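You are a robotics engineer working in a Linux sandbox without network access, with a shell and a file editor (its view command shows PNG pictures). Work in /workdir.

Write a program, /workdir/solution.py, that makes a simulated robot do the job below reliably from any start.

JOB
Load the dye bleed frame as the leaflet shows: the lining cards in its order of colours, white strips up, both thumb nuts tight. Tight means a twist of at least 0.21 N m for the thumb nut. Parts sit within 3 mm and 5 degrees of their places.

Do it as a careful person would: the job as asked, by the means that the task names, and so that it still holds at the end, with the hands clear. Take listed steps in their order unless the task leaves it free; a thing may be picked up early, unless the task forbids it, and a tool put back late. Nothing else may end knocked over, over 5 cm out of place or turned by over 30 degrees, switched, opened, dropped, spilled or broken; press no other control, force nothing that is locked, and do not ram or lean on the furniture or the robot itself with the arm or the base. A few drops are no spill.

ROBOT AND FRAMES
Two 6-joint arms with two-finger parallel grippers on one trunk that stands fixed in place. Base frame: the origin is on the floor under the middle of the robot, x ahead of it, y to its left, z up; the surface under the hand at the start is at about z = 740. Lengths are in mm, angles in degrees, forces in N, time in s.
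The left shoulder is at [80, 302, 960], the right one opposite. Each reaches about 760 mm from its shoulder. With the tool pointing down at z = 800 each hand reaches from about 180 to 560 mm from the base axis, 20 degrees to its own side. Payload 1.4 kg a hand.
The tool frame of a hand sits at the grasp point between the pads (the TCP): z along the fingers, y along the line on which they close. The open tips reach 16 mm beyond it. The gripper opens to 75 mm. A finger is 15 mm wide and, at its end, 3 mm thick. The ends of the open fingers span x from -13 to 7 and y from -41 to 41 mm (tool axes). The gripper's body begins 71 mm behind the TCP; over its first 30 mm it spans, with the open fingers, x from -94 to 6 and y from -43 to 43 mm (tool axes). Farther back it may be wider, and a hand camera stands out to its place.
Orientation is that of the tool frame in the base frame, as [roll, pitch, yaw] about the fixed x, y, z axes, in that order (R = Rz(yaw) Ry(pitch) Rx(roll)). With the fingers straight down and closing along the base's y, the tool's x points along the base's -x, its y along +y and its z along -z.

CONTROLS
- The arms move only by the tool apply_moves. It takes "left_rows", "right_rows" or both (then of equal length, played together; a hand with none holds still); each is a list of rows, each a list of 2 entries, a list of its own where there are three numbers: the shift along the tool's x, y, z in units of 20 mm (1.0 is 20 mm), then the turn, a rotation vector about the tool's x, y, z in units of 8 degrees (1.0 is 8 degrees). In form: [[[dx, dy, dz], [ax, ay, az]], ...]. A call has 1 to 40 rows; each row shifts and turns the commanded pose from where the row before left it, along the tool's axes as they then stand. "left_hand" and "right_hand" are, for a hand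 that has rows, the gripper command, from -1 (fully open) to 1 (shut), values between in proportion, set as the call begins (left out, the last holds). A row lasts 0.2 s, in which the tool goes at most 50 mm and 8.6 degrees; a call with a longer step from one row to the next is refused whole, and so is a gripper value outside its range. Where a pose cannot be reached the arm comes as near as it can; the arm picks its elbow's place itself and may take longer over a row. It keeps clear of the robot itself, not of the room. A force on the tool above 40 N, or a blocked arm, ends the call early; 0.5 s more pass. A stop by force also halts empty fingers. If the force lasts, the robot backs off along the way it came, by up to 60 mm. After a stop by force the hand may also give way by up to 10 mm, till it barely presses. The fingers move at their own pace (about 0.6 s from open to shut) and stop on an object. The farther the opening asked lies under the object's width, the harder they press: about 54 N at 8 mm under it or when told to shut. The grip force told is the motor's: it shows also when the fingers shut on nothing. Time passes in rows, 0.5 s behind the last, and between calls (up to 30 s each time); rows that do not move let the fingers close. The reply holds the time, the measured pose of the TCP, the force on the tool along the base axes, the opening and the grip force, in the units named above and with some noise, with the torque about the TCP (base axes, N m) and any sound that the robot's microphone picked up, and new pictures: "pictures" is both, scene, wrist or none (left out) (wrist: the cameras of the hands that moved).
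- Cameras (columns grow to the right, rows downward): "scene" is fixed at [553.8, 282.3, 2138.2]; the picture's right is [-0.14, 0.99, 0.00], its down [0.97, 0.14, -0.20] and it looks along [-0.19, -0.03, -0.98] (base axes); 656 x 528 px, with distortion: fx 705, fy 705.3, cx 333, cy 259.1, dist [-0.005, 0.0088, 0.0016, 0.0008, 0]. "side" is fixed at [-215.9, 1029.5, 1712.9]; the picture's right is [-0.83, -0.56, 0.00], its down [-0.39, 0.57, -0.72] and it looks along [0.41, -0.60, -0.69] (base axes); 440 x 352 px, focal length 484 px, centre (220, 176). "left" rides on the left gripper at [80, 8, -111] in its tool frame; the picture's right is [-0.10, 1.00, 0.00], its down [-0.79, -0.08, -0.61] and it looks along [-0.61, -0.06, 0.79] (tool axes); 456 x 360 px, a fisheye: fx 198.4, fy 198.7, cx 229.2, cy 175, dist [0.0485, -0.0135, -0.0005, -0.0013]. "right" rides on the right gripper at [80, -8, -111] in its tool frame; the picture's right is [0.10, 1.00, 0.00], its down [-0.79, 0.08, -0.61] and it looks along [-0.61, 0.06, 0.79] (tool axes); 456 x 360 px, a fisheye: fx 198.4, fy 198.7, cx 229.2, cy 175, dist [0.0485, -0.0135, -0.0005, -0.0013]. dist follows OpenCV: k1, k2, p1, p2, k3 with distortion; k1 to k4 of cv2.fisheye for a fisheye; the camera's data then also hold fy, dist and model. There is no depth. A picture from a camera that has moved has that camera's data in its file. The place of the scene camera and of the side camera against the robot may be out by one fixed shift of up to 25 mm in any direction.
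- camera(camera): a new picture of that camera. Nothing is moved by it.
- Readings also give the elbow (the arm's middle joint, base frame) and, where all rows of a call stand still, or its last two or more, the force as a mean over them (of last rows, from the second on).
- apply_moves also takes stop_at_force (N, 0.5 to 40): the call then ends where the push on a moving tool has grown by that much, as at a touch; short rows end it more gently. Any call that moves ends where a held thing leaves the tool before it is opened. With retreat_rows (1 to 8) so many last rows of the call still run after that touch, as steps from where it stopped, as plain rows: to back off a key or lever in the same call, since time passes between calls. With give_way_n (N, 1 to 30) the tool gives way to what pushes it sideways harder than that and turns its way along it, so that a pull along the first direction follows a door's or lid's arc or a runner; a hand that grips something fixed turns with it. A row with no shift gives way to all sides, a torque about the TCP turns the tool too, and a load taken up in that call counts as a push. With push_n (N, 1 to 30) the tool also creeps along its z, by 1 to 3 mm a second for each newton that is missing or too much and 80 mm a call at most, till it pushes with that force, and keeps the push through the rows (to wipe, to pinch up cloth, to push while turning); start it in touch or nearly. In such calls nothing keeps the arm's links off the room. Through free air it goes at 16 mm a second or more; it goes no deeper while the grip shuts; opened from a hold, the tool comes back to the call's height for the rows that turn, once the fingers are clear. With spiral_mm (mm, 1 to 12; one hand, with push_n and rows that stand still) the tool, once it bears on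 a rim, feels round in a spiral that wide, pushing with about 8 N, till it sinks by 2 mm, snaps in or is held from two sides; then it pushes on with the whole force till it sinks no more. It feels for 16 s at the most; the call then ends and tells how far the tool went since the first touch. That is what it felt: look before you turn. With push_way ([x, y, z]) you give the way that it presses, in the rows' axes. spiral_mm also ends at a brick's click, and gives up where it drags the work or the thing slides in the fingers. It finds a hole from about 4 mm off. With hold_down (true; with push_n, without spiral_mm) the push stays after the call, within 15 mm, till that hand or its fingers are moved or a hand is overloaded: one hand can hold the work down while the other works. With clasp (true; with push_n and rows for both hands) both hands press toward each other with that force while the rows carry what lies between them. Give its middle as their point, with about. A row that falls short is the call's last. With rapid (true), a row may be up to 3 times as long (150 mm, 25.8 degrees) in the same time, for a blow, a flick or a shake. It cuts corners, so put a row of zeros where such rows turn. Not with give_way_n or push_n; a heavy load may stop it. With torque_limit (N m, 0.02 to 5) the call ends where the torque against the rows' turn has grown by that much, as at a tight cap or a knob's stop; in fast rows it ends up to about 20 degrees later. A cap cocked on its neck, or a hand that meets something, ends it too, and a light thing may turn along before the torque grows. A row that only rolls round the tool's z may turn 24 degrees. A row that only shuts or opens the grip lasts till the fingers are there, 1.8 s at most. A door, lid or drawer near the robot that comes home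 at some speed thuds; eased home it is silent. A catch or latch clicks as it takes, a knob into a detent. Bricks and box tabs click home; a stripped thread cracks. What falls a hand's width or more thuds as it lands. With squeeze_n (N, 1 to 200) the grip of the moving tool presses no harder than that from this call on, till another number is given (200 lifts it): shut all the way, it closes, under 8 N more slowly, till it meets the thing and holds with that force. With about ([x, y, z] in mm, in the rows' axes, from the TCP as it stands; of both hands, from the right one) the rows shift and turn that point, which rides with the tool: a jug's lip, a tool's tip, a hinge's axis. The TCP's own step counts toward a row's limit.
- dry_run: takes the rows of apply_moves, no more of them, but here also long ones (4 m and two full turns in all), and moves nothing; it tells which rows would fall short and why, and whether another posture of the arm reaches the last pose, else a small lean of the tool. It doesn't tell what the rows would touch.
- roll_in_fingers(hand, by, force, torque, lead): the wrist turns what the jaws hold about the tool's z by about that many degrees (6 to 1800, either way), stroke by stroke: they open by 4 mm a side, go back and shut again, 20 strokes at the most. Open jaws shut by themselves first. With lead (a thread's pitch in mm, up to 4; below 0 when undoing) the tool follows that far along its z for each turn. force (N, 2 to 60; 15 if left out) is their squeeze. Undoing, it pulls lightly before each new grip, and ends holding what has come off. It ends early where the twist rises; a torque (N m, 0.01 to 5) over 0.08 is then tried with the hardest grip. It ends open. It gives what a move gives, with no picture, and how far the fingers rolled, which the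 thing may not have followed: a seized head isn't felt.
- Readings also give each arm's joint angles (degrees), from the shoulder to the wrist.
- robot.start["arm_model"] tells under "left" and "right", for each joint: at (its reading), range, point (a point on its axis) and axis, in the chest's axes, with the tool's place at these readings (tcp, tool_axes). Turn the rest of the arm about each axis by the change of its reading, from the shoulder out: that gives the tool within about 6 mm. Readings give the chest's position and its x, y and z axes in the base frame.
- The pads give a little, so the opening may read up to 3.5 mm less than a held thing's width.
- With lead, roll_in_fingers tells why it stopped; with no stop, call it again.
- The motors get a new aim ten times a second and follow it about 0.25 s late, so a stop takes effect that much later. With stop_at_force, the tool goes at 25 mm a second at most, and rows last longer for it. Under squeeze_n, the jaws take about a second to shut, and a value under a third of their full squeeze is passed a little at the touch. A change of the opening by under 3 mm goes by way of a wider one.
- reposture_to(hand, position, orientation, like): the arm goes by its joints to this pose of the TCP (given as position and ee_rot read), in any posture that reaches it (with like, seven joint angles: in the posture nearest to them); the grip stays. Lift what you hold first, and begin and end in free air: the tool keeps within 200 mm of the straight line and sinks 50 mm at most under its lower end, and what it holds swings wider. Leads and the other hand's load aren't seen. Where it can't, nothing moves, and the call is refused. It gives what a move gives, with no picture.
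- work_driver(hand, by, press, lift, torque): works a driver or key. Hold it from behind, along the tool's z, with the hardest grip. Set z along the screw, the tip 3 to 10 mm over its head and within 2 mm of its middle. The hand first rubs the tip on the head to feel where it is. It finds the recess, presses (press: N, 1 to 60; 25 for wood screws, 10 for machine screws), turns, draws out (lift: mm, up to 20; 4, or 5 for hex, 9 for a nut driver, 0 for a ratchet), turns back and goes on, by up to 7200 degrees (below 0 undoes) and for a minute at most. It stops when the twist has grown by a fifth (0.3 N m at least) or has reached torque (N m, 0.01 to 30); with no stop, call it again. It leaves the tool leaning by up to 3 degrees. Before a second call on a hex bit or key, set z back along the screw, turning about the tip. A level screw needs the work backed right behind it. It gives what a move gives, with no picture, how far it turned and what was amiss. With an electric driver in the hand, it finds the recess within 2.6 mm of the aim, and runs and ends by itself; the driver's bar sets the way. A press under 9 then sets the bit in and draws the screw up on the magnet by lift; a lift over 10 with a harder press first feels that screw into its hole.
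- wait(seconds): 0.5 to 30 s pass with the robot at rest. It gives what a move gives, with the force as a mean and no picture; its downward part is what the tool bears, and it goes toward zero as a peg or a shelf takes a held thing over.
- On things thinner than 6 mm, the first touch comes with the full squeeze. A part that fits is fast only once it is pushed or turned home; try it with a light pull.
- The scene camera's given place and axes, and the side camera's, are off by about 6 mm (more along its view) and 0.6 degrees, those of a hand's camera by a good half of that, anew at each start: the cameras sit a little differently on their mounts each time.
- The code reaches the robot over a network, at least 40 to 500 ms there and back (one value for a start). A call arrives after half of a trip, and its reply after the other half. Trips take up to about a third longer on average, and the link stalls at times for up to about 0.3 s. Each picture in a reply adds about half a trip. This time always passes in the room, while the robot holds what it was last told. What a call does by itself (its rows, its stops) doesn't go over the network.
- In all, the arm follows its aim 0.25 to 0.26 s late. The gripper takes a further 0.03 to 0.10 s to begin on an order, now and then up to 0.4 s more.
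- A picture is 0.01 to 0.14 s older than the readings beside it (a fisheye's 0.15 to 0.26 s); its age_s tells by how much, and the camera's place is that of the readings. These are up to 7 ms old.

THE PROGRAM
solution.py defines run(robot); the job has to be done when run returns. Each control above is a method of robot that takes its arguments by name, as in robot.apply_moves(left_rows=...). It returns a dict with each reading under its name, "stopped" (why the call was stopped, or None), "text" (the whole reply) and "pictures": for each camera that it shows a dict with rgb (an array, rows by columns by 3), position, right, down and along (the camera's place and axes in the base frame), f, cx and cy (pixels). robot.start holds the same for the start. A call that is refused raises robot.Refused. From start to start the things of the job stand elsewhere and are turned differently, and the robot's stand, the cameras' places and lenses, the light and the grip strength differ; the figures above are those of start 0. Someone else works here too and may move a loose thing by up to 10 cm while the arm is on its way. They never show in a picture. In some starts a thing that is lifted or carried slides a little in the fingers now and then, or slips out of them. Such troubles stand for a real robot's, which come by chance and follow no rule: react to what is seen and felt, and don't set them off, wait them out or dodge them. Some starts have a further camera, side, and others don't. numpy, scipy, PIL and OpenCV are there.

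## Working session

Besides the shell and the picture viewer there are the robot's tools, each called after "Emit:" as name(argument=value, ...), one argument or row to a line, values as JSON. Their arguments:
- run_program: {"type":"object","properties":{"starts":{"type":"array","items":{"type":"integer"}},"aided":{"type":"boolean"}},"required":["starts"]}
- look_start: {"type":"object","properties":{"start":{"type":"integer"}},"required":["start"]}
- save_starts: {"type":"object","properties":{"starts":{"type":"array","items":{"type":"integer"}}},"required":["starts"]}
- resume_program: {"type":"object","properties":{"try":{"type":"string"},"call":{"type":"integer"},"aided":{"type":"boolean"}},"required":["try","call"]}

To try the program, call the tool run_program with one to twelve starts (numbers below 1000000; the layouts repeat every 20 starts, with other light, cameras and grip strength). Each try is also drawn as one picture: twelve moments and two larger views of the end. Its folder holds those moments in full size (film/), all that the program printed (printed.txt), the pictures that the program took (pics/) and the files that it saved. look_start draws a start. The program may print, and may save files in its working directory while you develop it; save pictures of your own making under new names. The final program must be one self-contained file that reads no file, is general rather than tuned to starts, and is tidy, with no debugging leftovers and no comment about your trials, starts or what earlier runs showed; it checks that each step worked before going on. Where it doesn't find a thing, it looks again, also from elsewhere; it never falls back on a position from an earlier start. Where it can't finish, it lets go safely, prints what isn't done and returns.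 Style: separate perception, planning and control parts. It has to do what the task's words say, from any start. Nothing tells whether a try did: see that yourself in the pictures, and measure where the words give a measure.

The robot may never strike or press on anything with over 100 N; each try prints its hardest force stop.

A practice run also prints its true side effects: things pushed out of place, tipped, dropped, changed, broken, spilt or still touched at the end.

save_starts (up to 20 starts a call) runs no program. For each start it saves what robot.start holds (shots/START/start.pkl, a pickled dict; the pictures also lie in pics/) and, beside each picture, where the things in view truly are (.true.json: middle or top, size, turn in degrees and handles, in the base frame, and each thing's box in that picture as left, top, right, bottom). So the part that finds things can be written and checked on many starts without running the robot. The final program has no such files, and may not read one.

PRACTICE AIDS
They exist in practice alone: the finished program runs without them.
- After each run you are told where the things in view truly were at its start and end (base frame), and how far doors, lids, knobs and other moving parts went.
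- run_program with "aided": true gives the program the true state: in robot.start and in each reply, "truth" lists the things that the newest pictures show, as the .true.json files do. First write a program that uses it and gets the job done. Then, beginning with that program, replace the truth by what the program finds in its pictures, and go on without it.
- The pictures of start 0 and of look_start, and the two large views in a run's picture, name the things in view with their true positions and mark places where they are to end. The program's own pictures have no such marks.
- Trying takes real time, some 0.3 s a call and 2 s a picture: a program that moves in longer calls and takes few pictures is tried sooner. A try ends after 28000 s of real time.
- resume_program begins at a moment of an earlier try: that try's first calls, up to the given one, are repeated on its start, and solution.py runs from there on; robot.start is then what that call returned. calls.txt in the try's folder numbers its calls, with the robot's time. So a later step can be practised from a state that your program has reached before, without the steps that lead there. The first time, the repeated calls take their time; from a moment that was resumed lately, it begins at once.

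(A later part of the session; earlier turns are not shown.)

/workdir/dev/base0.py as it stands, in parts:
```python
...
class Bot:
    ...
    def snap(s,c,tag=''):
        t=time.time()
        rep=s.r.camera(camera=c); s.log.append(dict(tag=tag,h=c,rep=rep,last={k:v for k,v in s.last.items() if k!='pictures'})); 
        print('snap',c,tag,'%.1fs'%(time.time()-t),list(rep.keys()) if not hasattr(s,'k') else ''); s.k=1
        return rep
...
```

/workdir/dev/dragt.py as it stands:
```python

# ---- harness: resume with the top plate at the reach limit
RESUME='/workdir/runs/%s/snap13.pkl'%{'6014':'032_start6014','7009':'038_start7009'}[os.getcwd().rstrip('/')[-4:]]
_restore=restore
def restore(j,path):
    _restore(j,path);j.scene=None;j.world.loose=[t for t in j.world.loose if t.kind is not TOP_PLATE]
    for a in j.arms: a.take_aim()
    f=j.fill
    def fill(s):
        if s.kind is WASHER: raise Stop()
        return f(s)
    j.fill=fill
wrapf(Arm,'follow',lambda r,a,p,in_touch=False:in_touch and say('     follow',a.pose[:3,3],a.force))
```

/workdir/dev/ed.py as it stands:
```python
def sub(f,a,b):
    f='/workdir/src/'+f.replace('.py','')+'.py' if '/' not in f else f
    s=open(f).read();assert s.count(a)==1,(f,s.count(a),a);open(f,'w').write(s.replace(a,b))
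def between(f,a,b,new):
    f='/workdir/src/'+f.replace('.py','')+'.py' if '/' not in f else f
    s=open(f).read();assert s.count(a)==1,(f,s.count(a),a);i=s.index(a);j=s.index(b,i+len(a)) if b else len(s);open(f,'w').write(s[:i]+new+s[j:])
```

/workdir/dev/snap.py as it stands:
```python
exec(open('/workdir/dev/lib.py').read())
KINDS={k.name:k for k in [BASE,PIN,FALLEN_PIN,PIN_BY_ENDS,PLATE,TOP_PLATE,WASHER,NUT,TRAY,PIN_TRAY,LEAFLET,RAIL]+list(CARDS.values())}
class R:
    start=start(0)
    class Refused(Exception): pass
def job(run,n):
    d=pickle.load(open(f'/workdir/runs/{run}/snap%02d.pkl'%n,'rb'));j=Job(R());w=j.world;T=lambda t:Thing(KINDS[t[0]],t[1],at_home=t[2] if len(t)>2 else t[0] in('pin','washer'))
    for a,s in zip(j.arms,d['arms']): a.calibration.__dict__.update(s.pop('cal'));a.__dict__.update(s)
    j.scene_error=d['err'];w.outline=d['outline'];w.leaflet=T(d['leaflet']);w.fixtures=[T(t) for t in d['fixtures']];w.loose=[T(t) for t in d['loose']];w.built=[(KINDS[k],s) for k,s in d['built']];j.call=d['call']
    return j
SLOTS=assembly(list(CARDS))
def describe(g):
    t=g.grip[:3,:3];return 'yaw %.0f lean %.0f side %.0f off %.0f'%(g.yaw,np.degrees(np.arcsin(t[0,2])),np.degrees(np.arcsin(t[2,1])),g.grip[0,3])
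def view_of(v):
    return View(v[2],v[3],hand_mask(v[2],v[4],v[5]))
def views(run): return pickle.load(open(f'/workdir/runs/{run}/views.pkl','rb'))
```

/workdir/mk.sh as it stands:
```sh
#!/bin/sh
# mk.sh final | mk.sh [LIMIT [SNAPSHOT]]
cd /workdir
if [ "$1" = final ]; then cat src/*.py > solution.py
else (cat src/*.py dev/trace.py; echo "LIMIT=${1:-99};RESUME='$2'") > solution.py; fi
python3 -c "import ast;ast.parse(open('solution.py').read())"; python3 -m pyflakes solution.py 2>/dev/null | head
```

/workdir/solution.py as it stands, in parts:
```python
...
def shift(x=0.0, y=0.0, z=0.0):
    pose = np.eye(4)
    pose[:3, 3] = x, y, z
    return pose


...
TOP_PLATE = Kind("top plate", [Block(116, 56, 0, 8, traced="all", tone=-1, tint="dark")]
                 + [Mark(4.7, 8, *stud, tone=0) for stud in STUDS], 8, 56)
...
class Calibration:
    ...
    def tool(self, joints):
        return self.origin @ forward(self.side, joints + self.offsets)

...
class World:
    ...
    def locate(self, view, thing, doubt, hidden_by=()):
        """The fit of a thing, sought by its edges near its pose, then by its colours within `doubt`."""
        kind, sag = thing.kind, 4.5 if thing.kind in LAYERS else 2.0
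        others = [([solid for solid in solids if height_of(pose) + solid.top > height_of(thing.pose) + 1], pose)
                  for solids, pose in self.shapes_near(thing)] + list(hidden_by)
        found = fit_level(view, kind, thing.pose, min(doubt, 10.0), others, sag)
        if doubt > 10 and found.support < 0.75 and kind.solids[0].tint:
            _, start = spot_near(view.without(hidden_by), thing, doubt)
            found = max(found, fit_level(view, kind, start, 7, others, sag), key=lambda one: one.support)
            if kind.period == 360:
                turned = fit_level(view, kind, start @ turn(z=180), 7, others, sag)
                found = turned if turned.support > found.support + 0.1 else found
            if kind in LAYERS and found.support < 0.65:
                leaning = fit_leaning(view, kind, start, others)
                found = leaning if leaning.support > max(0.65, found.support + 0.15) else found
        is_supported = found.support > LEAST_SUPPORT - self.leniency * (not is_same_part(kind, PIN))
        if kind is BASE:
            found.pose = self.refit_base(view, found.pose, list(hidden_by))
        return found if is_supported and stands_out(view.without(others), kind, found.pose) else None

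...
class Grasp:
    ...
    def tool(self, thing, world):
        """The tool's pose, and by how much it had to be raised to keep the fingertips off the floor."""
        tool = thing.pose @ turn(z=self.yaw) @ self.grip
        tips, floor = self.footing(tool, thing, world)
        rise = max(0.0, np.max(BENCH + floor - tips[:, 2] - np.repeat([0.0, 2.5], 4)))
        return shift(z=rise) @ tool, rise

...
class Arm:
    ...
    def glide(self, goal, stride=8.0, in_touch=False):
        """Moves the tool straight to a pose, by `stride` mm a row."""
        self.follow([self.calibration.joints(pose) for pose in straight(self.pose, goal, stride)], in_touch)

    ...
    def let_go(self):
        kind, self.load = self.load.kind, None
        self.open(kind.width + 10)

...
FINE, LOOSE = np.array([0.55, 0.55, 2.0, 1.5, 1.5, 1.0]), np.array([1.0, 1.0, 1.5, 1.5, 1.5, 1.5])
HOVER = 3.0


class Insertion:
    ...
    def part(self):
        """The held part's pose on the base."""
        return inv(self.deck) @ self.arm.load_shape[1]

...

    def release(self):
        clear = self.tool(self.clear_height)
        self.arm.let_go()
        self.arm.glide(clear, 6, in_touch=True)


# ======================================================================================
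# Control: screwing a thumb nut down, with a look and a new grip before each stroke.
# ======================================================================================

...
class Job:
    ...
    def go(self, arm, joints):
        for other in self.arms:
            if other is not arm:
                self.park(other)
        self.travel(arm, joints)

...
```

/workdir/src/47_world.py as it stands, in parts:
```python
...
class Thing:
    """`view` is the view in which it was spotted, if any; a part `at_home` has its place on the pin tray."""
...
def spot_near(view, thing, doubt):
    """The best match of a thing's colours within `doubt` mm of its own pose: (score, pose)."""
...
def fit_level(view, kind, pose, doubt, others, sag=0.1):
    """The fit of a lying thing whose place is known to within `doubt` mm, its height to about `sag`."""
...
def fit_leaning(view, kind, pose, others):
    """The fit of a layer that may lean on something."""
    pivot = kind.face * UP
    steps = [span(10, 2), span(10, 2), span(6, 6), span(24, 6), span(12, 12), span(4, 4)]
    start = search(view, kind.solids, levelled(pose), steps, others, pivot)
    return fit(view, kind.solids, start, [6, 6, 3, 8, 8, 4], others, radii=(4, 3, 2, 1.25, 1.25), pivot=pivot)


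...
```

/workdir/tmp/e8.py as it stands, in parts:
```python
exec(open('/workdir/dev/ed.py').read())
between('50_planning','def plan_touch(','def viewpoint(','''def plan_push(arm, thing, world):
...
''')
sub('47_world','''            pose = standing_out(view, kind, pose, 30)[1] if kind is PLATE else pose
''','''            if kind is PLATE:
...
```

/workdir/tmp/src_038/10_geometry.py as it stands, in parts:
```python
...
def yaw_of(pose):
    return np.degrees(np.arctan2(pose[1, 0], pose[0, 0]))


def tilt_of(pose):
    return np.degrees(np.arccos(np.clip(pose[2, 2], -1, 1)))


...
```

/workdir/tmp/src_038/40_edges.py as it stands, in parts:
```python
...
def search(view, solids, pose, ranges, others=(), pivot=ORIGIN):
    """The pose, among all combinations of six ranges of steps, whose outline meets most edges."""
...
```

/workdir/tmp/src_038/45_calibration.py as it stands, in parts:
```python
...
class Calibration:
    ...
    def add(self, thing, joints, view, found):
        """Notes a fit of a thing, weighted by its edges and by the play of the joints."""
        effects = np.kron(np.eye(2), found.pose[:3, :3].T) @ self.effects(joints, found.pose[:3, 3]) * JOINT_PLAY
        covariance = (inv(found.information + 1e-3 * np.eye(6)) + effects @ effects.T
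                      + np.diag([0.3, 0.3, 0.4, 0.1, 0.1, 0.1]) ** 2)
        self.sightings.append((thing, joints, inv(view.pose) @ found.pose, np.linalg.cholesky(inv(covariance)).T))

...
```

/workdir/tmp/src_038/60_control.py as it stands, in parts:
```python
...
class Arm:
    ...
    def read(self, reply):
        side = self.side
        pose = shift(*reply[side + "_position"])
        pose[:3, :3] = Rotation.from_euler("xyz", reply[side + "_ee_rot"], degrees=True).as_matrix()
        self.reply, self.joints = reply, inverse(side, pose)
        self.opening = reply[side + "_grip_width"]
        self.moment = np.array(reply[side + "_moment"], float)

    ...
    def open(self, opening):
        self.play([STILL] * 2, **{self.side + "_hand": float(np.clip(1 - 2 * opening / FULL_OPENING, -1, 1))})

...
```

View /workdir/tmp/a.png

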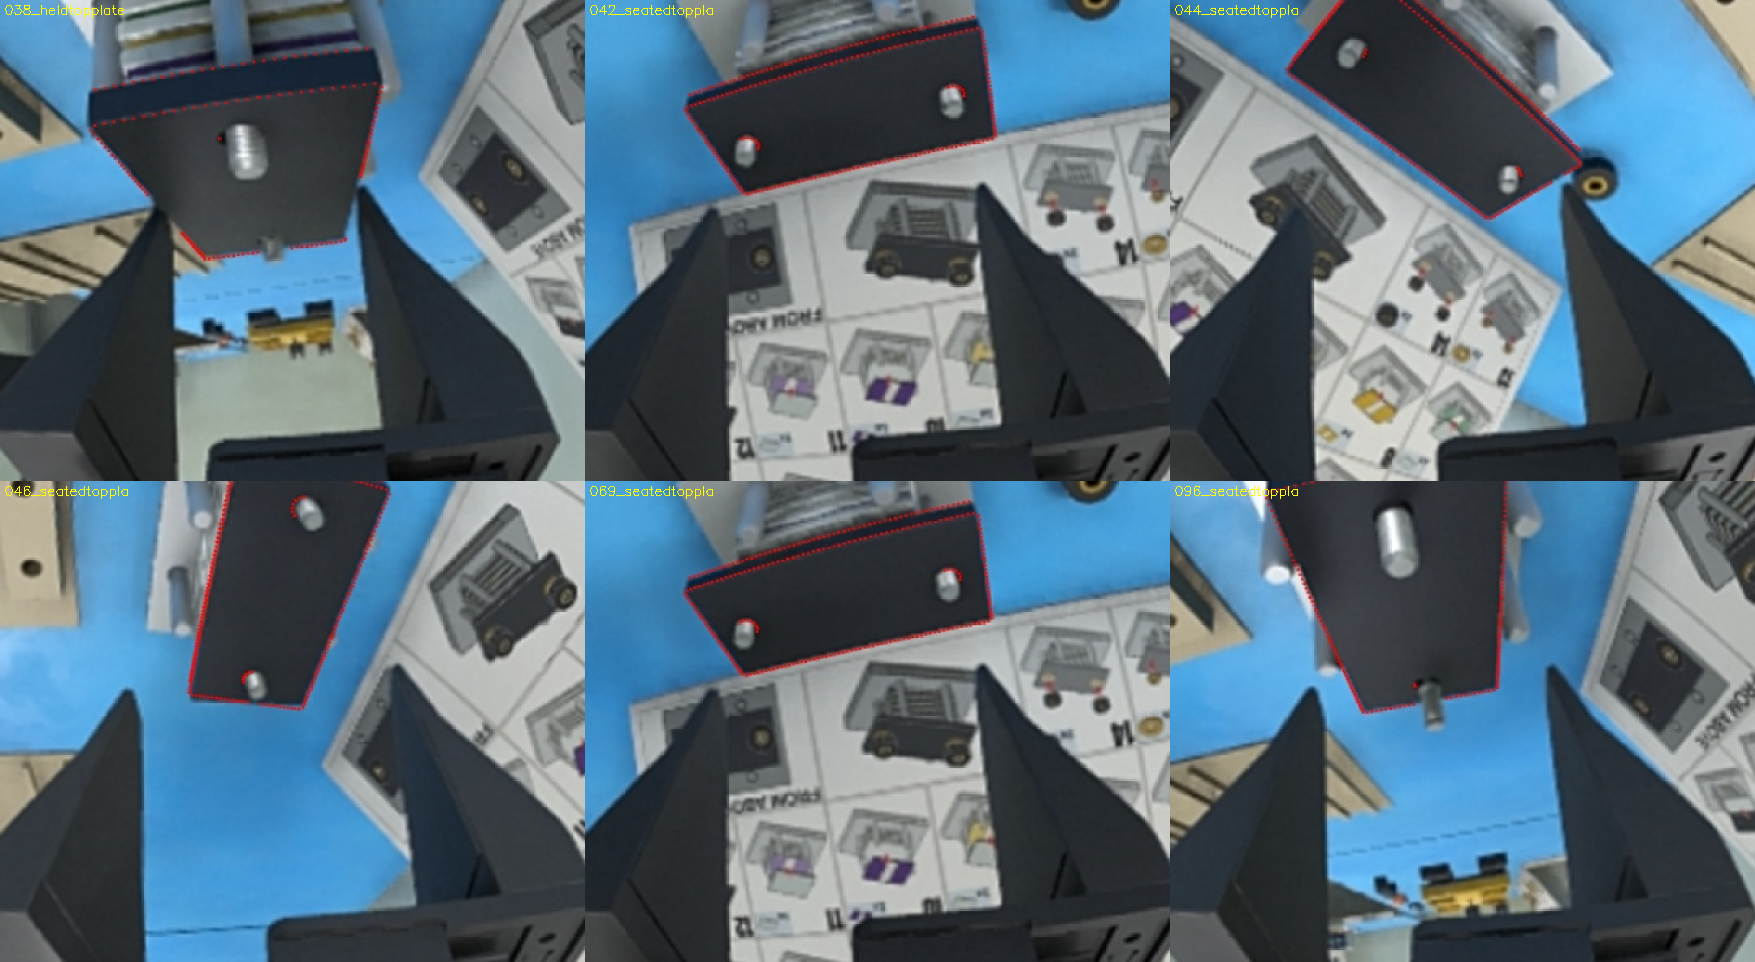

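```bash
cd /workdir; grep -l "top plate does not sit" runs/0[23]*/out.txt | tr '\n' ' '; echo; for r in runs/03[28]_*; do echo -n "$r: "; awk '/FILL 13/{f=1} /FILL 14/{f=0} f&&/let go/{printf "%s ", $0}' $r/out.txt | sed 's/.*let go at//' | cut -c1-60; echo; done | grep -v "^$"; cat > dev/lean2.py <<'EOF'
exec(open('/workdir/dev/snap.py').read())
V,F=views('040_start7009');seen=set()
for n,tag,vi,name,pose,res,others in F:
    if tag=='level' and name=='top plate' and vi not in seen:
        seen.add(vi)
        v=view_of(V[vi]);k=KINDS[name];o=[(KINDS[a].solids,p) for a,p in others if a in KINDS]
        _,s=spot_near(v,Thing(k,pose),30);a=fit_level(v,k,s,7,o,4.5);b=fit_leaning(v,k,s,o)
        print(n,'level %.2f %.0f lean %.2f %.0f tilt %.0f'%(a.support,a.evidence,b.support,b.evidence,tilt_of(b.pose)),b.pose[:3,3].round(),s[:3,3].round(),yaw_of(s),yaw_of(b.pose))
EOF
python3 dev/lean2.py
```

```text
runs/029_start5019/out.txt 
runs/032_start6000:  [ -0.48   0.12  58.7    0.02  -0.18 179.88] [ 1.  -1.6  0.9
runs/032_start6001:  [  -0.45    0.15   60.67    7.95   -0.98 -179.47] [ 1.9 -0.
runs/032_start6002:  [ 0.5   0.2  58.23  0.33  0.02 -0.03] [0.6 0.3 0.9] 
runs/032_start6006:  [ -0.12   0.46  58.75  -0.34  -0.08 179.96] [1.9 0.4 2.9] 
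runs/032_start6010:  [ -0.69   0.51  61.28  -0.06  -0.14 179.74] [ 0.6 -0.2  0.6
runs/032_start6011:  [  -0.08    0.27   68.89    0.23    0.17 -179.68] [-1.9  0.
runs/032_start6013: 
runs/032_start6014: 
runs/032_start6015:  [   0.27    0.13   62.2     0.78    0.38 -179.99] [-0.8  0.
runs/032_start6017:  [  0.01   1.13  58.4   -0.38  -0.65 179.26] [-0.2 -0.9  1.3
runs/032_start6018:  [-0.41  0.43 59.22  0.65  0.51  0.02] [-0.7 -0.9  0.9] 
runs/032_start6019:  [  -0.34   -0.49   65.97    0.27    0.14 -179.81] [-2.   0.
runs/038_start7000:  [  -0.1     0.03   60.78    0.96    0.62 -179.95] [ 0.3 -0.
runs/038_start7003:  [   0.2     0.64   67.1     3.93    0.67 -179.92] [-1.8  1.
runs/038_start7004:  [   0.08    0.93   68.7     0.19    0.27 -179.9 ] [-2.6  0.
runs/038_start7005: 
runs/038_start7007:  [-0.17 -0.11 61.79 -5.49  0.08 -0.06] [ 3.7 -0.2 -1.5] 
runs/038_start7008:  [   0.21    0.26   58.76   -0.6     0.59 -179.93] [3.3 0.  
runs/038_start7009: 
runs/038_start7012:  [-0.18  0.59 62.3   0.67  0.33  0.01] [ 0.  -1.  -0.8] 
runs/038_start7013:  [ 0.67  1.01 61.11 -0.37  0.01 -0.01] [ 1.5  0.1 -0.5] 
runs/038_start7014:  [  -0.16    0.55   60.05   -0.38    0.35 -179.91] [-0.2 -1.
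runs/038_start7016:  [   0.3     1.07   67.63    0.14   -0.63 -179.99] [ 1.1 -1.
runs/038_start7018:  [ 0.12  0.39 69.41  0.02  0.1   0.03] [-2.6 -0.7  3.9] 
2 level 0.28 -34 lean 0.63 39 tilt 26 [548. -90. 749.] [551. -91. 752.] 88.0 92.679090246366
5 level 0.30 -28 lean 0.56 38 tilt 13 [555. -90. 751.] [551. -91. 752.] 88.0 92.43097891179329
8 level 0.27 -30 lean 0.68 47 tilt 17 [558. -89. 749.] [551. -91. 752.] 88.0 92.50743012468725
13 level 0.31 -27 lean 0.57 27 tilt 13 [ 530. -113.  759.] [ 525. -115.  753.] 119.99999999999999 113.70731395264478
16 level 0.69 53 lean 0.77 69 tilt 4 [ 535. -100.  744.] [531. -88. 752.] 112.0 110.59660245543289
17 level 0.50 12 lean 0.58 35 tilt 2 [532. -93. 744.] [527. -80. 752.] 108.0 110.4785396257542
```

```bash
cd /workdir; grep -n "LEAST_SUPPORT" src/40_edges.py | head -2; python3 - <<'EOF'
exec(open('/workdir/dev/ed.py').read())
sub('47_world','''leaning.support > max(0.65, found.support + 0.15)''','''leaning.support > max(0.55, found.support + 0.2)''')
EOF
grep -n "tray not in self.shifted" src/70_job.py; ./mk.sh 99; cat dev/dragt.py >> solution.py
```

```text
7:LEAST_SUPPORT = 0.55
271:            if (tray and tray.kind is TRAY and tray not in self.shifted and distance_from(nearer, thing.pose) > FAR
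```

Emit:
resume_program(
  try="032_start6014",
  call=504,
)

```text
start 6014: the program ran to its end; ended at 1259 s after 193 calls; force stops 0; side effects: none; picture: runs/041_start6014/film.png
truly, at the start (base frame, mm): frame base middle [452.0, 313.0, 783.0], turned 100.0 degrees; red lining card middle [417.0, -81.0, 753.0], turned -89.0 degrees; acrylic plate middle [289.0, 525.0, 755.0], turned -99.0 degrees; green lining card middle [314.0, 27.0, 753.0], turned -89.0 degrees; acrylic plate middle [306.0, 634.0, 755.0], turned -99.0 degrees; yellow lining card middle [414.0, 29.0, 753.0], turned -89.0 degrees; acrylic plate middle [388.0, 510.0, 755.0], turned -99.0 degrees; acrylic plate middle [487.0, 494.0, 755.0], turned -99.0 degrees; purple lining card middle [317.0, -83.0, 753.0], turned -89.0 degrees; guide pin middle [341.0, 315.0, 774.0], turned -89.0 degrees; guide pin middle [342.0, 271.0, 774.0], turned -89.0 degrees; guide pin middle [343.0, 227.0, 774.0], turned -89.0 degrees; acrylic plate middle [405.0, 618.0, 755.0], turned -99.0 degrees; guide pin middle [344.0, 183.0, 774.0], turned -89.0 degrees; brass washer middle [295.0, 278.0, 753.0], turned -89.0 degrees; brass washer middle [296.0, 218.0, 753.0], turned -89.0 degrees
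truly, at the end (base frame, mm): frame base middle [452.0, 313.0, 783.0], turned 100.0 degrees; red lining card middle [452.0, 313.0, 765.0], turned -80.0 degrees; acrylic plate middle [451.0, 313.0, 761.0], turned 101.0 degrees; green lining card middle [452.0, 314.0, 774.0], turned -80.0 degrees; acrylic plate middle [454.0, 314.0, 778.0], turned 100.0 degrees; yellow lining card middle [454.0, 315.0, 783.0], turned -80.0 degrees; acrylic plate middle [451.0, 313.0, 770.0], turned 100.0 degrees; acrylic plate middle [451.0, 313.0, 796.0], turned 100.0 degrees; purple lining card middle [451.0, 313.0, 792.0], turned -79.0 degrees; guide pin middle [412.0, 334.0, 774.0], turned 145.0 degrees; guide pin middle [483.0, 346.0, 774.0], turned 179.0 degrees; guide pin middle [422.0, 280.0, 774.0], turned -22.0 degrees; acrylic plate middle [454.0, 314.0, 787.0], turned 100.0 degrees; guide pin middle [492.0, 293.0, 774.0], turned -91.0 degrees; brass washer middle [295.0, 278.0, 753.0], turned -89.0 degrees; brass washer middle [296.0, 218.0, 753.0], turned -89.0 degrees
Trouble: the top plate had to be pushed, and must be found again.
Trouble: the top plate had to be pushed, and must be found again.
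Trouble: the top plate does not sit right.
Trouble: the top plate does not sit right.
```

```bash
cd /workdir; cut -c1-150 runs/041_start6014/out.txt | grep -v "held \|seated pin\|level base\|      at \[" | head -110
```

```text
 880.1 #489 survey [('tray', 430, -27, 0), ('tray', 412, 568, 0), ('pin t', 335, 247, 0), ('base', 467, 314, 0), ('washe', 309, 276, 12), ('washe', 31
 880.1 #490 === FILL 13 top plate
 889.5 #492     level top plate [-2.94  1.97  2.91  1.24  1.25 -0.97] sup 0.78 ev 77 z 9.3 v002
 889.5 #492 PUSH left top plate [array([565.24, -33.78, 757.6 ]), array([561.34, 134.17, 757.6 ])]
 895.9 #495      follow [563.63 -32.91 764.41] [-1.9  1.2  4.7]
 905.9 #497      follow [564.27 127.71 761.95] [ 2.7 -2.  -0.7]
 908.0 #498      follow [564.61 126.96 801.19] [-0.1  0.1 -0.2]
 909.6 #499 !!! TROUBLE the top plate had to be pushed, and must be found again
 911.9 #500      follow [565.99 126.15 854.23] [-3.3  0.  -0.8]
 917.5 #501 survey [('tray', 430, -27, 0), ('tray', 416, 567, 0), ('pin t', 335, 247, 0), ('base', 467, 314, 0), ('washe', 309, 276, 12), ('washe', 31
 917.5 #502 === FILL 13 top plate
 926.4 #504     level top plate [-2.88 -0.57  0.88 -0.44  0.63  0.08] sup 0.80 ev 79 z 0.9 v004
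 926.4 #504 PUSH left top plate [array([579.96, 259.  , 755.46]), array([577.63, 211.05, 755.46])]
 933.9 #507      follow [582.28 257.85 762.  ] [2.8 0.2 1.3]
 937.1 #508      follow [580.44 215.99 759.24] [-3.4  1.8  1. ]
 939.3 #509      follow [594.02 213.93 799.42] [-4.   0.7 -0.7]
 940.9 #510 !!! TROUBLE the top plate had to be pushed, and must be found again
 943.3 #511      follow [607.88 212.54 856.73] [ 3.  -0.4 -0.4]
 949.0 #512 survey [('tray', 430, -27, 0), ('tray', 416, 567, 0), ('pin t', 335, 247, 0), ('base', 467, 314, 0), ('washe', 309, 276, 12), ('washe', 31
 949.0 #513 === FILL 13 top plate
 958.1 #515     level top plate [-2.1   0.15  0.93  0.13  0.6   0.32] sup 0.80 ev 74 z 0.9 v006
 958.1 #515 pick left top plate [578.2  157.72 740.  ]
 965.5 #518     level top plate [ 0.56 -0.21  0.87 -0.09  0.15 -0.09] sup 0.82 ev 86 z 0.9 v007
 968.4 #520     level top plate [-0.11  0.42  0.49 -0.03  0.09 -0.13] sup 0.78 ev 74 z 0.5 v008
 973.9 #524     settle True [ 0.94  0.56 -0.25 -0.12  0.16  0.58]
 975.5 #525      follow [576.5  158.74 761.33] [-4.1  1.3  2.4]
 978.3 #526   shut 55.1 tips [ 6.6   2.78 10.12  6.3 ] [-0.2 -0.9  2.4]
 980.3 #527      follow [574.11 159.78 778.06] [-3.7  0.2 -2.2]
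 981.3 #528 PUT down left 25
 998.1 #535     settle False [ 1.32  1.14  1.52 -0.03  0.16  0.39]
 999.7 #536      follow [313.77 559.2  772.48] [-1.  -2.9  1.9]
 999.7 #536   let go at [270.59 107.22  11.1    0.45   0.57 -19.78] [-1.  -2.9  1.9]
1002.8 #538      follow [314.06 559.84 796.34] [ 0.1 -0.7 -0.9]
1002.8 #538 pick left top plate [312.97 561.28 752.  ]
1006.3 #541     level top plate [ 0.35  1.21  0.07  0.15 -0.25  0.12] sup 0.82 ev 79 z 12.1 v011
1009.2 #543     level top plate [ 0.47  0.52 -0.37  0.32 -0.48 -0.05] sup 0.79 ev 67 z 11.6 v012
1012.3 #545     settle True [-0.98  0.17  0.07 -0.43  0.23  0.13]
1013.9 #546      follow [312.49 560.03 766.65] [-0.1 -0.5  1.2]
1015.5 #547      follow [312.87 560.85 767.39] [ 0.2  0.6 -1.9]
1018.4 #548   shut 55.4 tips [12.22 12.18 14.9  14.87] [-0.9 -0.3  0.3]
1020.2 #549      follow [312.4  560.36 790.66] [ 0.2  0.5 -2.3]
1028.7 #552  enter 86.0 tilt 0 drop 2.8 lean 14
1037.8 #559     settle True [ 0.01 -0.68  2.4  -0.14  0.4  -0.13]
1045.3 #565     settle True [-0.1  -0.51  1.5   0.32  0.2  -0.44]
1048.2 #567      follow [470.43 313.85 841.56] [-1.8  0.8  1.5]
1050.0 #568      follow [470.64 313.32 841.34] [1.8 0.3 8.2]
1051.0 #569   excess -0.4 [2.4 1.  6.9]
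1051.0 #569   CAUGHT 86.0 top plate
1052.8 #570      follow [469.54 313.33 853.44] [ 0.   0.6 -1.8]
1054.9 #572  enter 86.0 tilt 0 drop 3.4 lean 14
1062.8 #578     settle True [-0.36  0.09  2.06  0.19  0.56 -0.33]
1067.6 #582     settle True [-0.12 -0.22  1.77  0.18  0.14 -0.3 ]
1070.4 #584      follow [468.6  313.73 837.91] [-0.3 -0.1 -0.8]
1071.7 #585      follow [468.67 313.49 832.16] [ 3.2 -0.4 -2.1]
1072.7 #586   excess -10.1 [ 2.3  0.  -1.5]
1072.7 #586   passed 86.0 top plate
1074.7 #587      follow [469.21 314.34 825.49] [-0.1  0.4  4.8]
1076.5 #588      follow [469.11 314.12 825.59] [-0.8  0.1  5.3]
1078.1 #589      follow [469.2  313.91 825.43] [-3.2 -0.2  3.5]
1079.1 #590   let go at [   0.19    0.03   68.73   -0.1     0.19 -179.99] [-3.  -0.3  4.8]
1082.8 #592      follow [470.15 314.02 847.97] [-1.6  0.5 -0.9]
1083.8 #593     seated top plate [ 0.48  0.16 10.6   0.02 -0.25  0.02] sup 0.90 ev 87 z 69.8 v037
1083.8 #593   NOT FILLED
1090.6 #596     seated top plate [ 0.52  2.16 11.65 -4.97 -0.96  0.55] sup 0.69 ev 57 z 70.7 v039
1090.6 #596   NOT FILLED
1094.9 #598     seated top plate [ 1.03  0.12  8.72 -5.62 -1.22  0.77] sup 0.74 ev 78 z 68.2 v041
1094.9 #598   NOT FILLED
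1101.6 #600     seated top plate [-0.09 -0.05  9.02 -0.44 -0.39  0.22] sup 0.86 ev 115 z 69.8 v043
1101.6 #600   NOT FILLED
1101.6 #600 !!! TROUBLE the top plate does not sit right
1103.3 #601      follow [465.87 320.94 921.49] [ 0.   1.1 -1.2]
1110.9 #602 survey [('tray', 430, -27, 0), ('tray', 411, 566, 0), ('pin t', 335, 247, 0), ('base', 467, 313, 0), ('washe', 309, 276, 12), ('washe', 31
1110.9 #603 === FILL 13 top plate
1119.6 #606     seated top plate [ 0.65  2.04 11.43 -5.03 -0.47  0.46] sup 0.67 ev 57 z 70.6 v046
1119.6 #606   NOT FILLED
1123.9 #608     seated top plate [ 0.96  0.06  8.84 -4.03 -1.74  1.21] sup 0.70 ev 72 z 68.3 v048
1123.9 #608   NOT FILLED
1130.4 #610     seated top plate [ 0.04  0.05  9.18 -0.42 -0.43  0.25] sup 0.86 ev 114 z 69.8 v050
1130.4 #610   NOT FILLED
1130.4 #610 RETRIEVE
1130.4 #610   suspects []
1130.4 #610 LIFT OUT
1138.5 #615     settle True [-0.84 -0.38 -1.12 -0.46  0.62 -0.12]
1140.1 #616      follow [469.79 316.43 827.8 ] [ 0.9 -0.4  0.8]
1142.9 #617   shut 55.1 tips [71.28 71.48 73.97 74.18] [ 0.2 -0.2  0.3]
1145.5 #618      follow [467.05 316.73 858.49] [-0.6 -0.6 -2.8]
1148.9 #621  enter 86.0 tilt 0 drop 0.9 lean 15
1153.4 #624      follow [467.99 317.71 839.34] [ 0.2 -0.6 -0.6]
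1154.6 #625      follow [468.16 317.5  833.87] [ 2.6  0.8 -1.4]
1155.6 #626   excess -10.6 [ 3.4  0.6 -2. ]
1155.6 #626   passed 86.0 top plate
1157.7 #627      follow [468.01 317.83 827.51] [ 0.2 -0.4  7.1]
1159.3 #628      follow [468.01 317.19 828.1 ] [ 0.2 -1.5  4.1]
1161.0 #629      follow [468.   317.3  827.84] [-2.1 -0.1  6.2]
1162.0 #630   let go at [   0.02    0.51   68.85    0.11    0.68 -179.87] [-2.7  0.3  6.2]
1165.6 #632      follow [469.26 317.64 848.55] [ 0.1 -1.  -0.7]
1166.7 #633     seated top plate [ 0.54  0.63 10.77 -0.93 -0.22  0.02] sup 0.85 ev 79 z 69.7 v062
1166.7 #633   NOT FILLED
1173.1 #636     seated top plate [ 1.06  1.94 10.81 -5.23 -0.27  0.5 ] sup 0.67 ev 54 z 70.8 v064
1173.1 #636   NOT FILLED
1177.5 #638     seated top plate [ 0.98  0.42  8.78 -5.42 -1.56  0.93] sup 0.74 ev 78 z 68.5 v066
1177.5 #638   NOT FILLED
1184.0 #640     seated top plate [ 0.03  0.58  9.79 -1.25 -0.51  0.26] sup 0.85 ev 113 z 69.8 v068
1184.0 #640   NOT FILLED
1184.0 #640 !!! TROUBLE the top plate does not sit right
1185.7 #641      follow [464.58 323.09 919.13] [ 1.6 -0.1 -0.6]
1193.4 #642 survey [('tray', 430, -27, 0), ('tray', 416, 567, 0), ('pin t', 335, 247, 0), ('base', 467, 313, 0), ('washe', 309, 276, 12), ('washe', 31
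1193.4 #643 === FILL 13 top plate
1202.4 #646     seated top plate [ 0.98  2.02 11.1  -5.24 -0.67  0.69] sup 0.69 ev 60 z 70.8 v071
1202.4 #646   NOT FILLED
```

```bash
cd /workdir; sed -n 1,60p src/60_control.py; sed -n 94,194p src/60_control.py
```

```text
# ======================================================================================
# Control: one arm, moved in true bench coordinates in spite of its joints' friction.
# ======================================================================================

ROW_SHIFT, ROW_TURN, MOST_ROWS = 20.0, 8.0, 40
STILL = [[0.0, 0.0, 0.0], [0.0, 0.0, 0.0]]
JOINT_SCATTER = np.array([0.07, 0.17, 0.22, 0.17, 0.12, 0.10])
JOINT_SETS = [np.array(moving) for moving in itertools.product([False, True], repeat=6) if any(moving)]


class Arm:
    """Keeps track of the commanded pose and learns how far each joint trails its command.
    `load` is the part in the fingers, with its pose in the tool frame."""

    def __init__(self, robot, side):
        self.robot, self.side, self.shoulder = robot, side, mirrored(side, shift(*SHOULDER))[:3, 3]
        self.calibration = Calibration(side)
        self.lead_up = np.array([0.21, 0.66, 0.40, 0.22, 0.24, 0.25])
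        self.lead_down = np.array([-0.21, -0.90, -0.58, -0.36, -0.24, -0.25])
        self.read(robot.start)
        self.aim, self.aim_known = forward(side, self.joints), True
        self.load = None

    def read(self, reply):
        side = self.side
        pose = shift(*reply[side + "_position"])
        pose[:3, :3] = Rotation.from_euler("xyz", reply[side + "_ee_rot"], degrees=True).as_matrix()
        self.reply, self.joints = reply, inverse(side, pose)
        self.opening = reply[side + "_grip_width"]
        self.moment = np.array(reply[side + "_moment"], float)

    @property
    def pose(self):
        return self.calibration.tool(self.joints)

    @property
    def load_shape(self):
        return self.load.kind.solids, self.pose @ self.load.pose

    def shapes(self):
        """Rough boxes around the arm and its hand."""
        joints = [self.shoulder, self.reply[self.side + "_elbow"], apply(self.pose, WRIST_IN_TOOL - WRIST_LINK * UP)]
        link = [Block(90, 90, -45, 45)]
        return ([(link, shift(*point)) for ends in zip(joints, joints[1:]) for point in np.linspace(*ends, 5)]
                + [([Block(140, 90, -265, -140, x=-60), Block(215, 115, -140, 15)], self.pose)])

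    def spheres(self):
        hand = hand_spheres(3 * round(self.opening / 3))
        return np.vstack([hand, moved_spheres(self.load.pose, part_spheres(self.load.kind))]) if self.load else hand

    def is_parked(self):
        return np.abs(self.joints - PARKED).max() < 5

    def holds(self, kind):
        return -4 < self.opening - kind.width < 0.8

    def look(self):
        self.play([STILL], pictures="wrist")
        picture, mount = self.reply["pictures"][self.side], self.calibration.mount
        return View(picture, self.pose @ mount, hand_mask(picture, mount, self.opening))

    def lead(self, way):
        """By how much the command must lead joints that move up (1), down (-1) or stay (0)."""
        return (self.lead_up + self.lead_down) / 2 + way * (self.lead_up - self.lead_down) / 2

    def learn_lead(self, way):
        surprise = (inverse(self.side, self.aim) - self.joints - self.lead(way)).clip(-0.4, 0.4)
        surprise *= 0.12 * np.abs(way)
        self.lead_up += surprise * np.where(way > 0, 1.0, 0.4)
        self.lead_down += surprise * np.where(way < 0, 1.0, 0.4)

    def follow(self, path, in_touch=False):
        """Moves through joint angles, one row each."""
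        rows, trailing, start = [], self.joints, self.joints
        for joints in path:
            trailing = trailing.clip(joints - 0.12, joints + 0.12)
            way = (joints - trailing) / 0.12
            rows += self.rows_to(joints + self.lead(way))
        self.play(rows)
        if self.aim_known and not in_touch:
            self.learn_lead(np.sign(way) * (way * (joints - start) > 1.5))

    def glide(self, goal, stride=8.0, in_touch=False):
        """Moves the tool straight to a pose, by `stride` mm a row."""
        self.follow([self.calibration.joints(pose) for pose in straight(self.pose, goal, stride)], in_touch)

    def rise(self, height, stride=8.0):
        self.follow(np.linspace(self.joints, raised(self, self.joints, height), int(height / stride) + 2)[1:], True)

    def miss(self, goal, point):
        """What is left of the way to a pose: the shift of a point of the tool, and the turn."""
        return np.r_[apply(goal, point) - apply(self.pose, point), as_step(goal @ inv(self.pose))[3:]]

    def effects(self, point):
        return self.calibration.effects(self.joints, apply(self.pose, point))

    def aiming_miss(self, goal, point, hover):
        """The miss that would be left if the shoulder alone lowered the point to the pose, and
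        the joints' effects on it. Its third entry is the miss of the height of hovering."""
        effects, along_dip = self.effects(point), np.eye(6)
        along_dip[:2, 2] = -effects[:2, 1] / effects[2, 1]
        return along_dip @ self.miss(goal, point) + [0, 0, hover, 0, 0, 0], along_dip @ effects

    def settle(self, goal, point, tolerance, hover=0.0, tries=10):
        """Brings a point of the tool to where the pose has it, moving as few joints as will do."""
        for attempt in range(tries + 1):
            miss, effects = self.aiming_miss(goal, point, hover)
            if within(miss / tolerance / (1 + 0.05 * attempt)):
                return True
            if attempt < tries:
                step = steadiest_step(effects / np.reshape(tolerance, (6, 1)), miss / tolerance)
                self.nudge(step)
        return False

    def nudge(self, step):
        goal = self.joints + step + self.lead(np.sign(step))
        self.play(self.rows_to((inverse(self.side, self.aim) + goal) / 2) + self.rows_to(goal))

    def dip(self, point, height):
        """Lowers a point of the tool to a height by the shoulder alone, which strays least."""
        step = np.zeros(6)
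        step[1] = (BENCH + height - apply(self.pose, point)[2]) / self.effects(point)[2, 1]
        self.follow([self.joints + share * step for share in (0.25, 0.5, 0.75, 1.0)], in_touch=True)

    def open(self, opening):
        self.play([STILL] * 2, **{self.side + "_hand": float(np.clip(1 - 2 * opening / FULL_OPENING, -1, 1))})

    def let_go(self):
        kind, self.load = self.load.kind, None
        self.open(kind.width + 10)

    def shut(self, squeeze):
        self.play([STILL] * 9, squeeze_n=squeeze, **{self.side + "_hand": 1.0})


def straight(start, goal, stride):
    shifted, turned = goal[:3, 3] - start[:3, 3], as_step(goal @ inv(start))[3:]
    count = int(max(norm(shifted) / stride, norm(turned) / min(7.0, stride / 2))) + 1
    return [shift(*(start[:3, 3] + share * shifted)) @ turn(*(share * turned)) @ shift(*-start[:3, 3]) @ start
            for share in np.arange(1, count + 1) / count]


def within(miss):
    """Whether a miss, in units of its tolerances, is small enough."""
    return max(norm(miss[:2]), abs(miss[2]), norm(miss[3:5]), abs(miss[5])) < 1


def steadiest_step(effects, miss):
    """The joint step that leaves the least miss, counting the scatter of every joint it moves."""
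    scatter = np.square(effects * JOINT_SCATTER).sum(axis=0)
    best_cost, best = np.inf, None
    for moving in JOINT_SETS:
        step = np.zeros(6)
        used = effects[:, moving]
        step[moving] = np.linalg.solve(used.T @ used + 0.02 * np.eye(moving.sum()), used.T @ miss)
        cost = np.square(miss - effects @ step).sum() + scatter[moving].sum()
        if cost < best_cost:
            best_cost, best = cost, step
    return best
```

```bash
cd /workdir; cat > dev/ledge.py <<'EOF'
import re,glob,numpy as np
for f in sorted(glob.glob('/workdir/runs/0[2-4]*/out.txt')):
    L=open(f).read().split('\n');slot=None;drop=None
    for i,l in enumerate(L):
        m=re.search(r'=== FILL (\d+)',l)
        if m: slot=int(m.group(1))
        m=re.search(r'drop (\S+)',l)
        if m: drop=float(m.group(1))
        m=re.search(r'let go at \[(.*?)\] \[(.*?)\]',l)
        if m and slot==13:
            p=np.array(m.group(1).split(),float)
            if abs(p[0])>20 or abs(p[1])>20: continue
            nx=[x for x in L[i+1:i+8] if 'seated' in x]
            z=re.search(r' z (\S+)',nx[0]).group(1) if nx else '?'
            if p[2]>66.5: print(f[14:28],'drop',drop,p.round(1),m.group(2),'->',z)
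            else: print('ok',end=' ')
EOF
python3 dev/ledge.py | sed 's/ok //g' | cut -c1-140; python3 dev/ledge.py | grep -o "ok" | wc -l
```

```text
024_start9/out drop 3.6 [-1.000e-01 -8.000e-01  6.880e+01 -7.000e-01 -6.400e+00 -1.799e+02] -1.   0.5  4.9 -> 59.2
029_start5003/ drop 0.8 [ 1.000e-01  6.000e-01  6.940e+01  2.000e-01  1.100e+00 -1.799e+02] -2.  -0.5  4.5 -> 59.5
029_start5006/ drop 2.4 [-0.000e+00 -6.000e-01  6.900e+01  2.000e-01  1.000e-01 -1.797e+02] -1.9 -0.2  3.7 -> 59.1
029_start5008/ drop 1.2 [   0.4    0.5   68.1   -0.2    0.7 -179.8] -1.7  0.4  3.4 -> 60.2
029_start5012/ drop 0.5 [-0.1  0.3 68.2  0.4 -0.2 -0.3] 0.5 0.4 5.5 -> 59.4
029_start5016/ drop 2.1 [-0.000e+00  7.000e-01  6.870e+01  4.000e-01 -1.000e-01  1.799e+02] -4.9  0.3  1.8 -> 60.1
029_start5019/ drop 5.6 [  0.4   0.3  69.4  -0.5  -0.5 179.8] 1.3 0.3 4.6 -> 70.9
032_start6011/ drop 0.5 [-1.000e-01  3.000e-01  6.890e+01  2.000e-01  2.000e-01 -1.797e+02] -1.9  0.2  4.6 -> 59.7
037_start6014/ drop 2.9 [-1.000e-01  5.000e-01  6.770e+01  2.000e-01  5.000e-01 -1.798e+02] -1.1 -0.5  3.3 -> 58.9
038_start7003/ drop 3.7 [   0.2    0.6   67.1    3.9    0.7 -179.9] -1.8  1.   3.1 -> 59.2
038_start7004/ drop 3.7 [ 1.000e-01  9.000e-01  6.870e+01  2.000e-01  3.000e-01 -1.799e+02] -2.6  0.3  3.4 -> 59.2
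038_start7016/ drop 4.2 [ 3.00e-01  1.10e+00  6.76e+01  1.00e-01 -6.00e-01 -1.80e+02]  1.1 -1.   4.  -> 58.8
038_start7018/ drop 4.1 [ 0.1  0.4 69.4  0.   0.1  0. ] -2.6 -0.7  3.9 -> 58.9
040_start7009/ drop 1.5 [-1.000e-01  4.000e-01  6.830e+01 -8.000e-01 -2.000e+00 -1.799e+02]  0.1 -0.2  2.9 -> 70.2
040_start7009/ drop 6.0 [ 1.00e-01  8.00e-01  6.96e+01 -4.00e-01 -3.40e+00 -1.80e+02] 3.1 0.9 0.  -> 69.5
040_start7009/ drop 9.0 [   0.2    0.8   69.2   -0.3   -3.  -180. ] -0.2  0.4 -0.3 -> 59.3
041_start6014/ drop 3.4 [ 2.00e-01  0.00e+00  6.87e+01 -1.00e-01  2.00e-01 -1.80e+02] -3.  -0.3  4.8 -> 69.8
041_start6014/ drop 0.9 [ 0.000e+00  5.000e-01  6.880e+01  1.000e-01  7.000e-01 -1.799e+02] -2.7  0.3  6.2 -> 69.7
35
```

```bash
cd /workdir; python3 - <<'EOF'
exec(open('/workdir/dev/ed.py').read())
sub('65_insertion','''    def release(self):
        clear = self.tool(self.clear_height)
        self.arm.let_go()
        self.arm.glide(clear, 6, in_touch=True)
''','''    def release(self):
        """Lets go. If the top plate has stalled on the studs, the open fingers jog it from side to side."""
        arm, start, clear = self.arm, self.arm.pose, self.tool(self.clear_height)
        has_stalled = self.slot.kind is TOP_PLATE and self.part()[2, 3] > self.slot.seat[2, 3] + 7
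        arm.let_go()
        for side in (JOG, -JOG, 0.0) if has_stalled else ():
            arm.glide(start @ shift(y=side), 2, in_touch=True)
        arm.glide(clear, 6, in_touch=True)
''')
sub('65_insertion','HOVER = 3.0\n','HOVER, JOG = 3.0, 8.0\n')
EOF
./mk.sh 99; cat dev/dragt.py >> solution.py
```

```text
(no output)
```

Emit:
resume_program(
  try="032_start6014",
  call=504,
)

```text
start 6014: the program ran to its end; ended at 1053 s after 84 calls; force stops 0; side effects: none; picture: runs/042_start6014/film.png
truly, at the start (base frame, mm): frame base middle [452.0, 313.0, 783.0], turned 100.0 degrees; red lining card middle [417.0, -81.0, 753.0], turned -89.0 degrees; acrylic plate middle [289.0, 525.0, 755.0], turned -99.0 degrees; green lining card middle [314.0, 27.0, 753.0], turned -89.0 degrees; acrylic plate middle [306.0, 634.0, 755.0], turned -99.0 degrees; yellow lining card middle [414.0, 29.0, 753.0], turned -89.0 degrees; acrylic plate middle [388.0, 510.0, 755.0], turned -99.0 degrees; acrylic plate middle [487.0, 494.0, 755.0], turned -99.0 degrees; purple lining card middle [317.0, -83.0, 753.0], turned -89.0 degrees; guide pin middle [341.0, 315.0, 774.0], turned -89.0 degrees; guide pin middle [342.0, 271.0, 774.0], turned -89.0 degrees; guide pin middle [343.0, 227.0, 774.0], turned -89.0 degrees; acrylic plate middle [405.0, 618.0, 755.0], turned -99.0 degrees; guide pin middle [344.0, 183.0, 774.0], turned -89.0 degrees; brass washer middle [295.0, 278.0, 753.0], turned -89.0 degrees; brass washer middle [296.0, 218.0, 753.0], turned -89.0 degrees
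truly, at the end (base frame, mm): frame base middle [452.0, 313.0, 783.0], turned 100.0 degrees; red lining card middle [452.0, 313.0, 765.0], turned -80.0 degrees; acrylic plate middle [451.0, 313.0, 761.0], turned 101.0 degrees; green lining card middle [452.0, 314.0, 774.0], turned -80.0 degrees; acrylic plate middle [454.0, 314.0, 778.0], turned 100.0 degrees; yellow lining card middle [454.0, 315.0, 783.0], turned -80.0 degrees; acrylic plate middle [451.0, 313.0, 770.0], turned 100.0 degrees; acrylic plate middle [452.0, 313.0, 796.0], turned 101.0 degrees; purple lining card middle [451.0, 314.0, 792.0], turned -79.0 degrees; guide pin middle [412.0, 334.0, 774.0], turned 145.0 degrees; guide pin middle [483.0, 346.0, 774.0], turned 179.0 degrees; guide pin middle [422.0, 280.0, 774.0], turned -22.0 degrees; acrylic plate middle [455.0, 314.0, 787.0], turned 100.0 degrees; guide pin middle [492.0, 293.0, 774.0], turned -91.0 degrees; brass washer middle [295.0, 278.0, 753.0], turned -89.0 degrees; brass washer middle [296.0, 218.0, 753.0], turned -89.0 degrees
Trouble: the top plate had to be pushed, and must be found again.
Trouble: the top plate had to be pushed, and must be found again.
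```

```bash
cd /workdir; cut -c1-150 runs/042_start6014/out.txt | grep -v "held \|seated pin\|level base\|      at \[" | tail -32
```

```text
 958.5 #515     level top plate [-2.77  0.02  0.96  0.12  0.54  0.25] sup 0.83 ev 77 z 1.0 v006
 958.5 #515 pick left top plate [577.48 159.56 740.  ]
 965.9 #518     level top plate [ 1.18  0.04  0.82 -0.06 -0.11 -0.25] sup 0.82 ev 80 z 0.8 v007
 968.7 #520     level top plate [-0.14  0.01  0.33 -0.08  0.08  0.14] sup 0.84 ev 77 z 0.3 v008
 976.7 #526     settle False [ 1.9   0.2   0.43 -0.05 -0.33 -0.1 ]
 978.3 #527      follow [575.26 162.29 757.46] [-6.5  0.6  1.5]
 981.1 #528   shut 55.1 tips [1.11 0.26 5.49 4.63] [-0.3 -0.2  2.1]
 983.0 #529      follow [571.25 163.11 774.7 ] [ 2.  -0.7 -1.9]
 984.0 #530 PUT down left 25
 996.0 #535     settle True [ 0.79  0.87  1.14 -0.08  0.28 -0.01]
 997.6 #536      follow [314.11 559.06 769.58] [-1.2 -0.8  2.2]
 997.6 #536   let go at [271.26 105.83  12.23   0.17   0.35 -19.38] [-1.2 -0.8  2.2]
1000.7 #538      follow [314.7  560.09 794.  ] [ 0.2  0.  -1.2]
1000.7 #538 pick left top plate [314.18 562.18 752.  ]
1004.6 #541     level top plate [ 0.3   1.04 -0.05  0.24 -0.36 -0.06] sup 0.82 ev 76 z 11.9 v011
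1007.5 #543     level top plate [ 0.05  0.26 -0.48  0.15 -0.51  0.04] sup 0.78 ev 67 z 11.5 v012
1010.6 #545     settle True [ 0.54  0.08 -0.03 -0.16 -0.1   0.07]
1012.2 #546      follow [312.69 560.61 767.05] [-0.7 -0.9  0.2]
1015.0 #547   shut 55.4 tips [10.37  9.85 12.96 12.44] [0.4 0.9 2.1]
1016.9 #548      follow [312.02 559.54 787.78] [-0.3 -0.3 -2.7]
1025.2 #551  enter 86.0 tilt 0 drop 3.9 lean 14
1034.3 #558     settle True [-0.56 -0.1   1.48 -0.26  0.4  -0.02]
1039.4 #562     settle True [ 0.08 -0.37  1.49 -0.35  0.16 -0.49]
1042.3 #564      follow [468.48 314.95 835.6 ] [-1.1  0.5 -1.3]
1043.5 #565      follow [468.44 315.18 831.63] [ 2.5 -0.6  0. ]
1044.5 #566   excess -8.8 [ 2.1 -0.3 -1.5]
1044.5 #566   passed 86.0 top plate
1046.6 #567      follow [468.74 316.1  815.75] [ 1.1 -0.7 -0.7]
1047.7 #568   let go at [  0.03   0.66  59.92   0.6   -0.25 179.96] [ 1.   0.  -0.6]
1051.2 #570      follow [470.53 315.42 846.81] [-1.2 -0.6 -0.5]
1052.2 #571     seated top plate [ 2.    0.52 -0.85 -0.35  0.76  0.05] sup 0.79 ev 69 z 59.1 v027
1052.2 #571 END built 14 cpu 12
```

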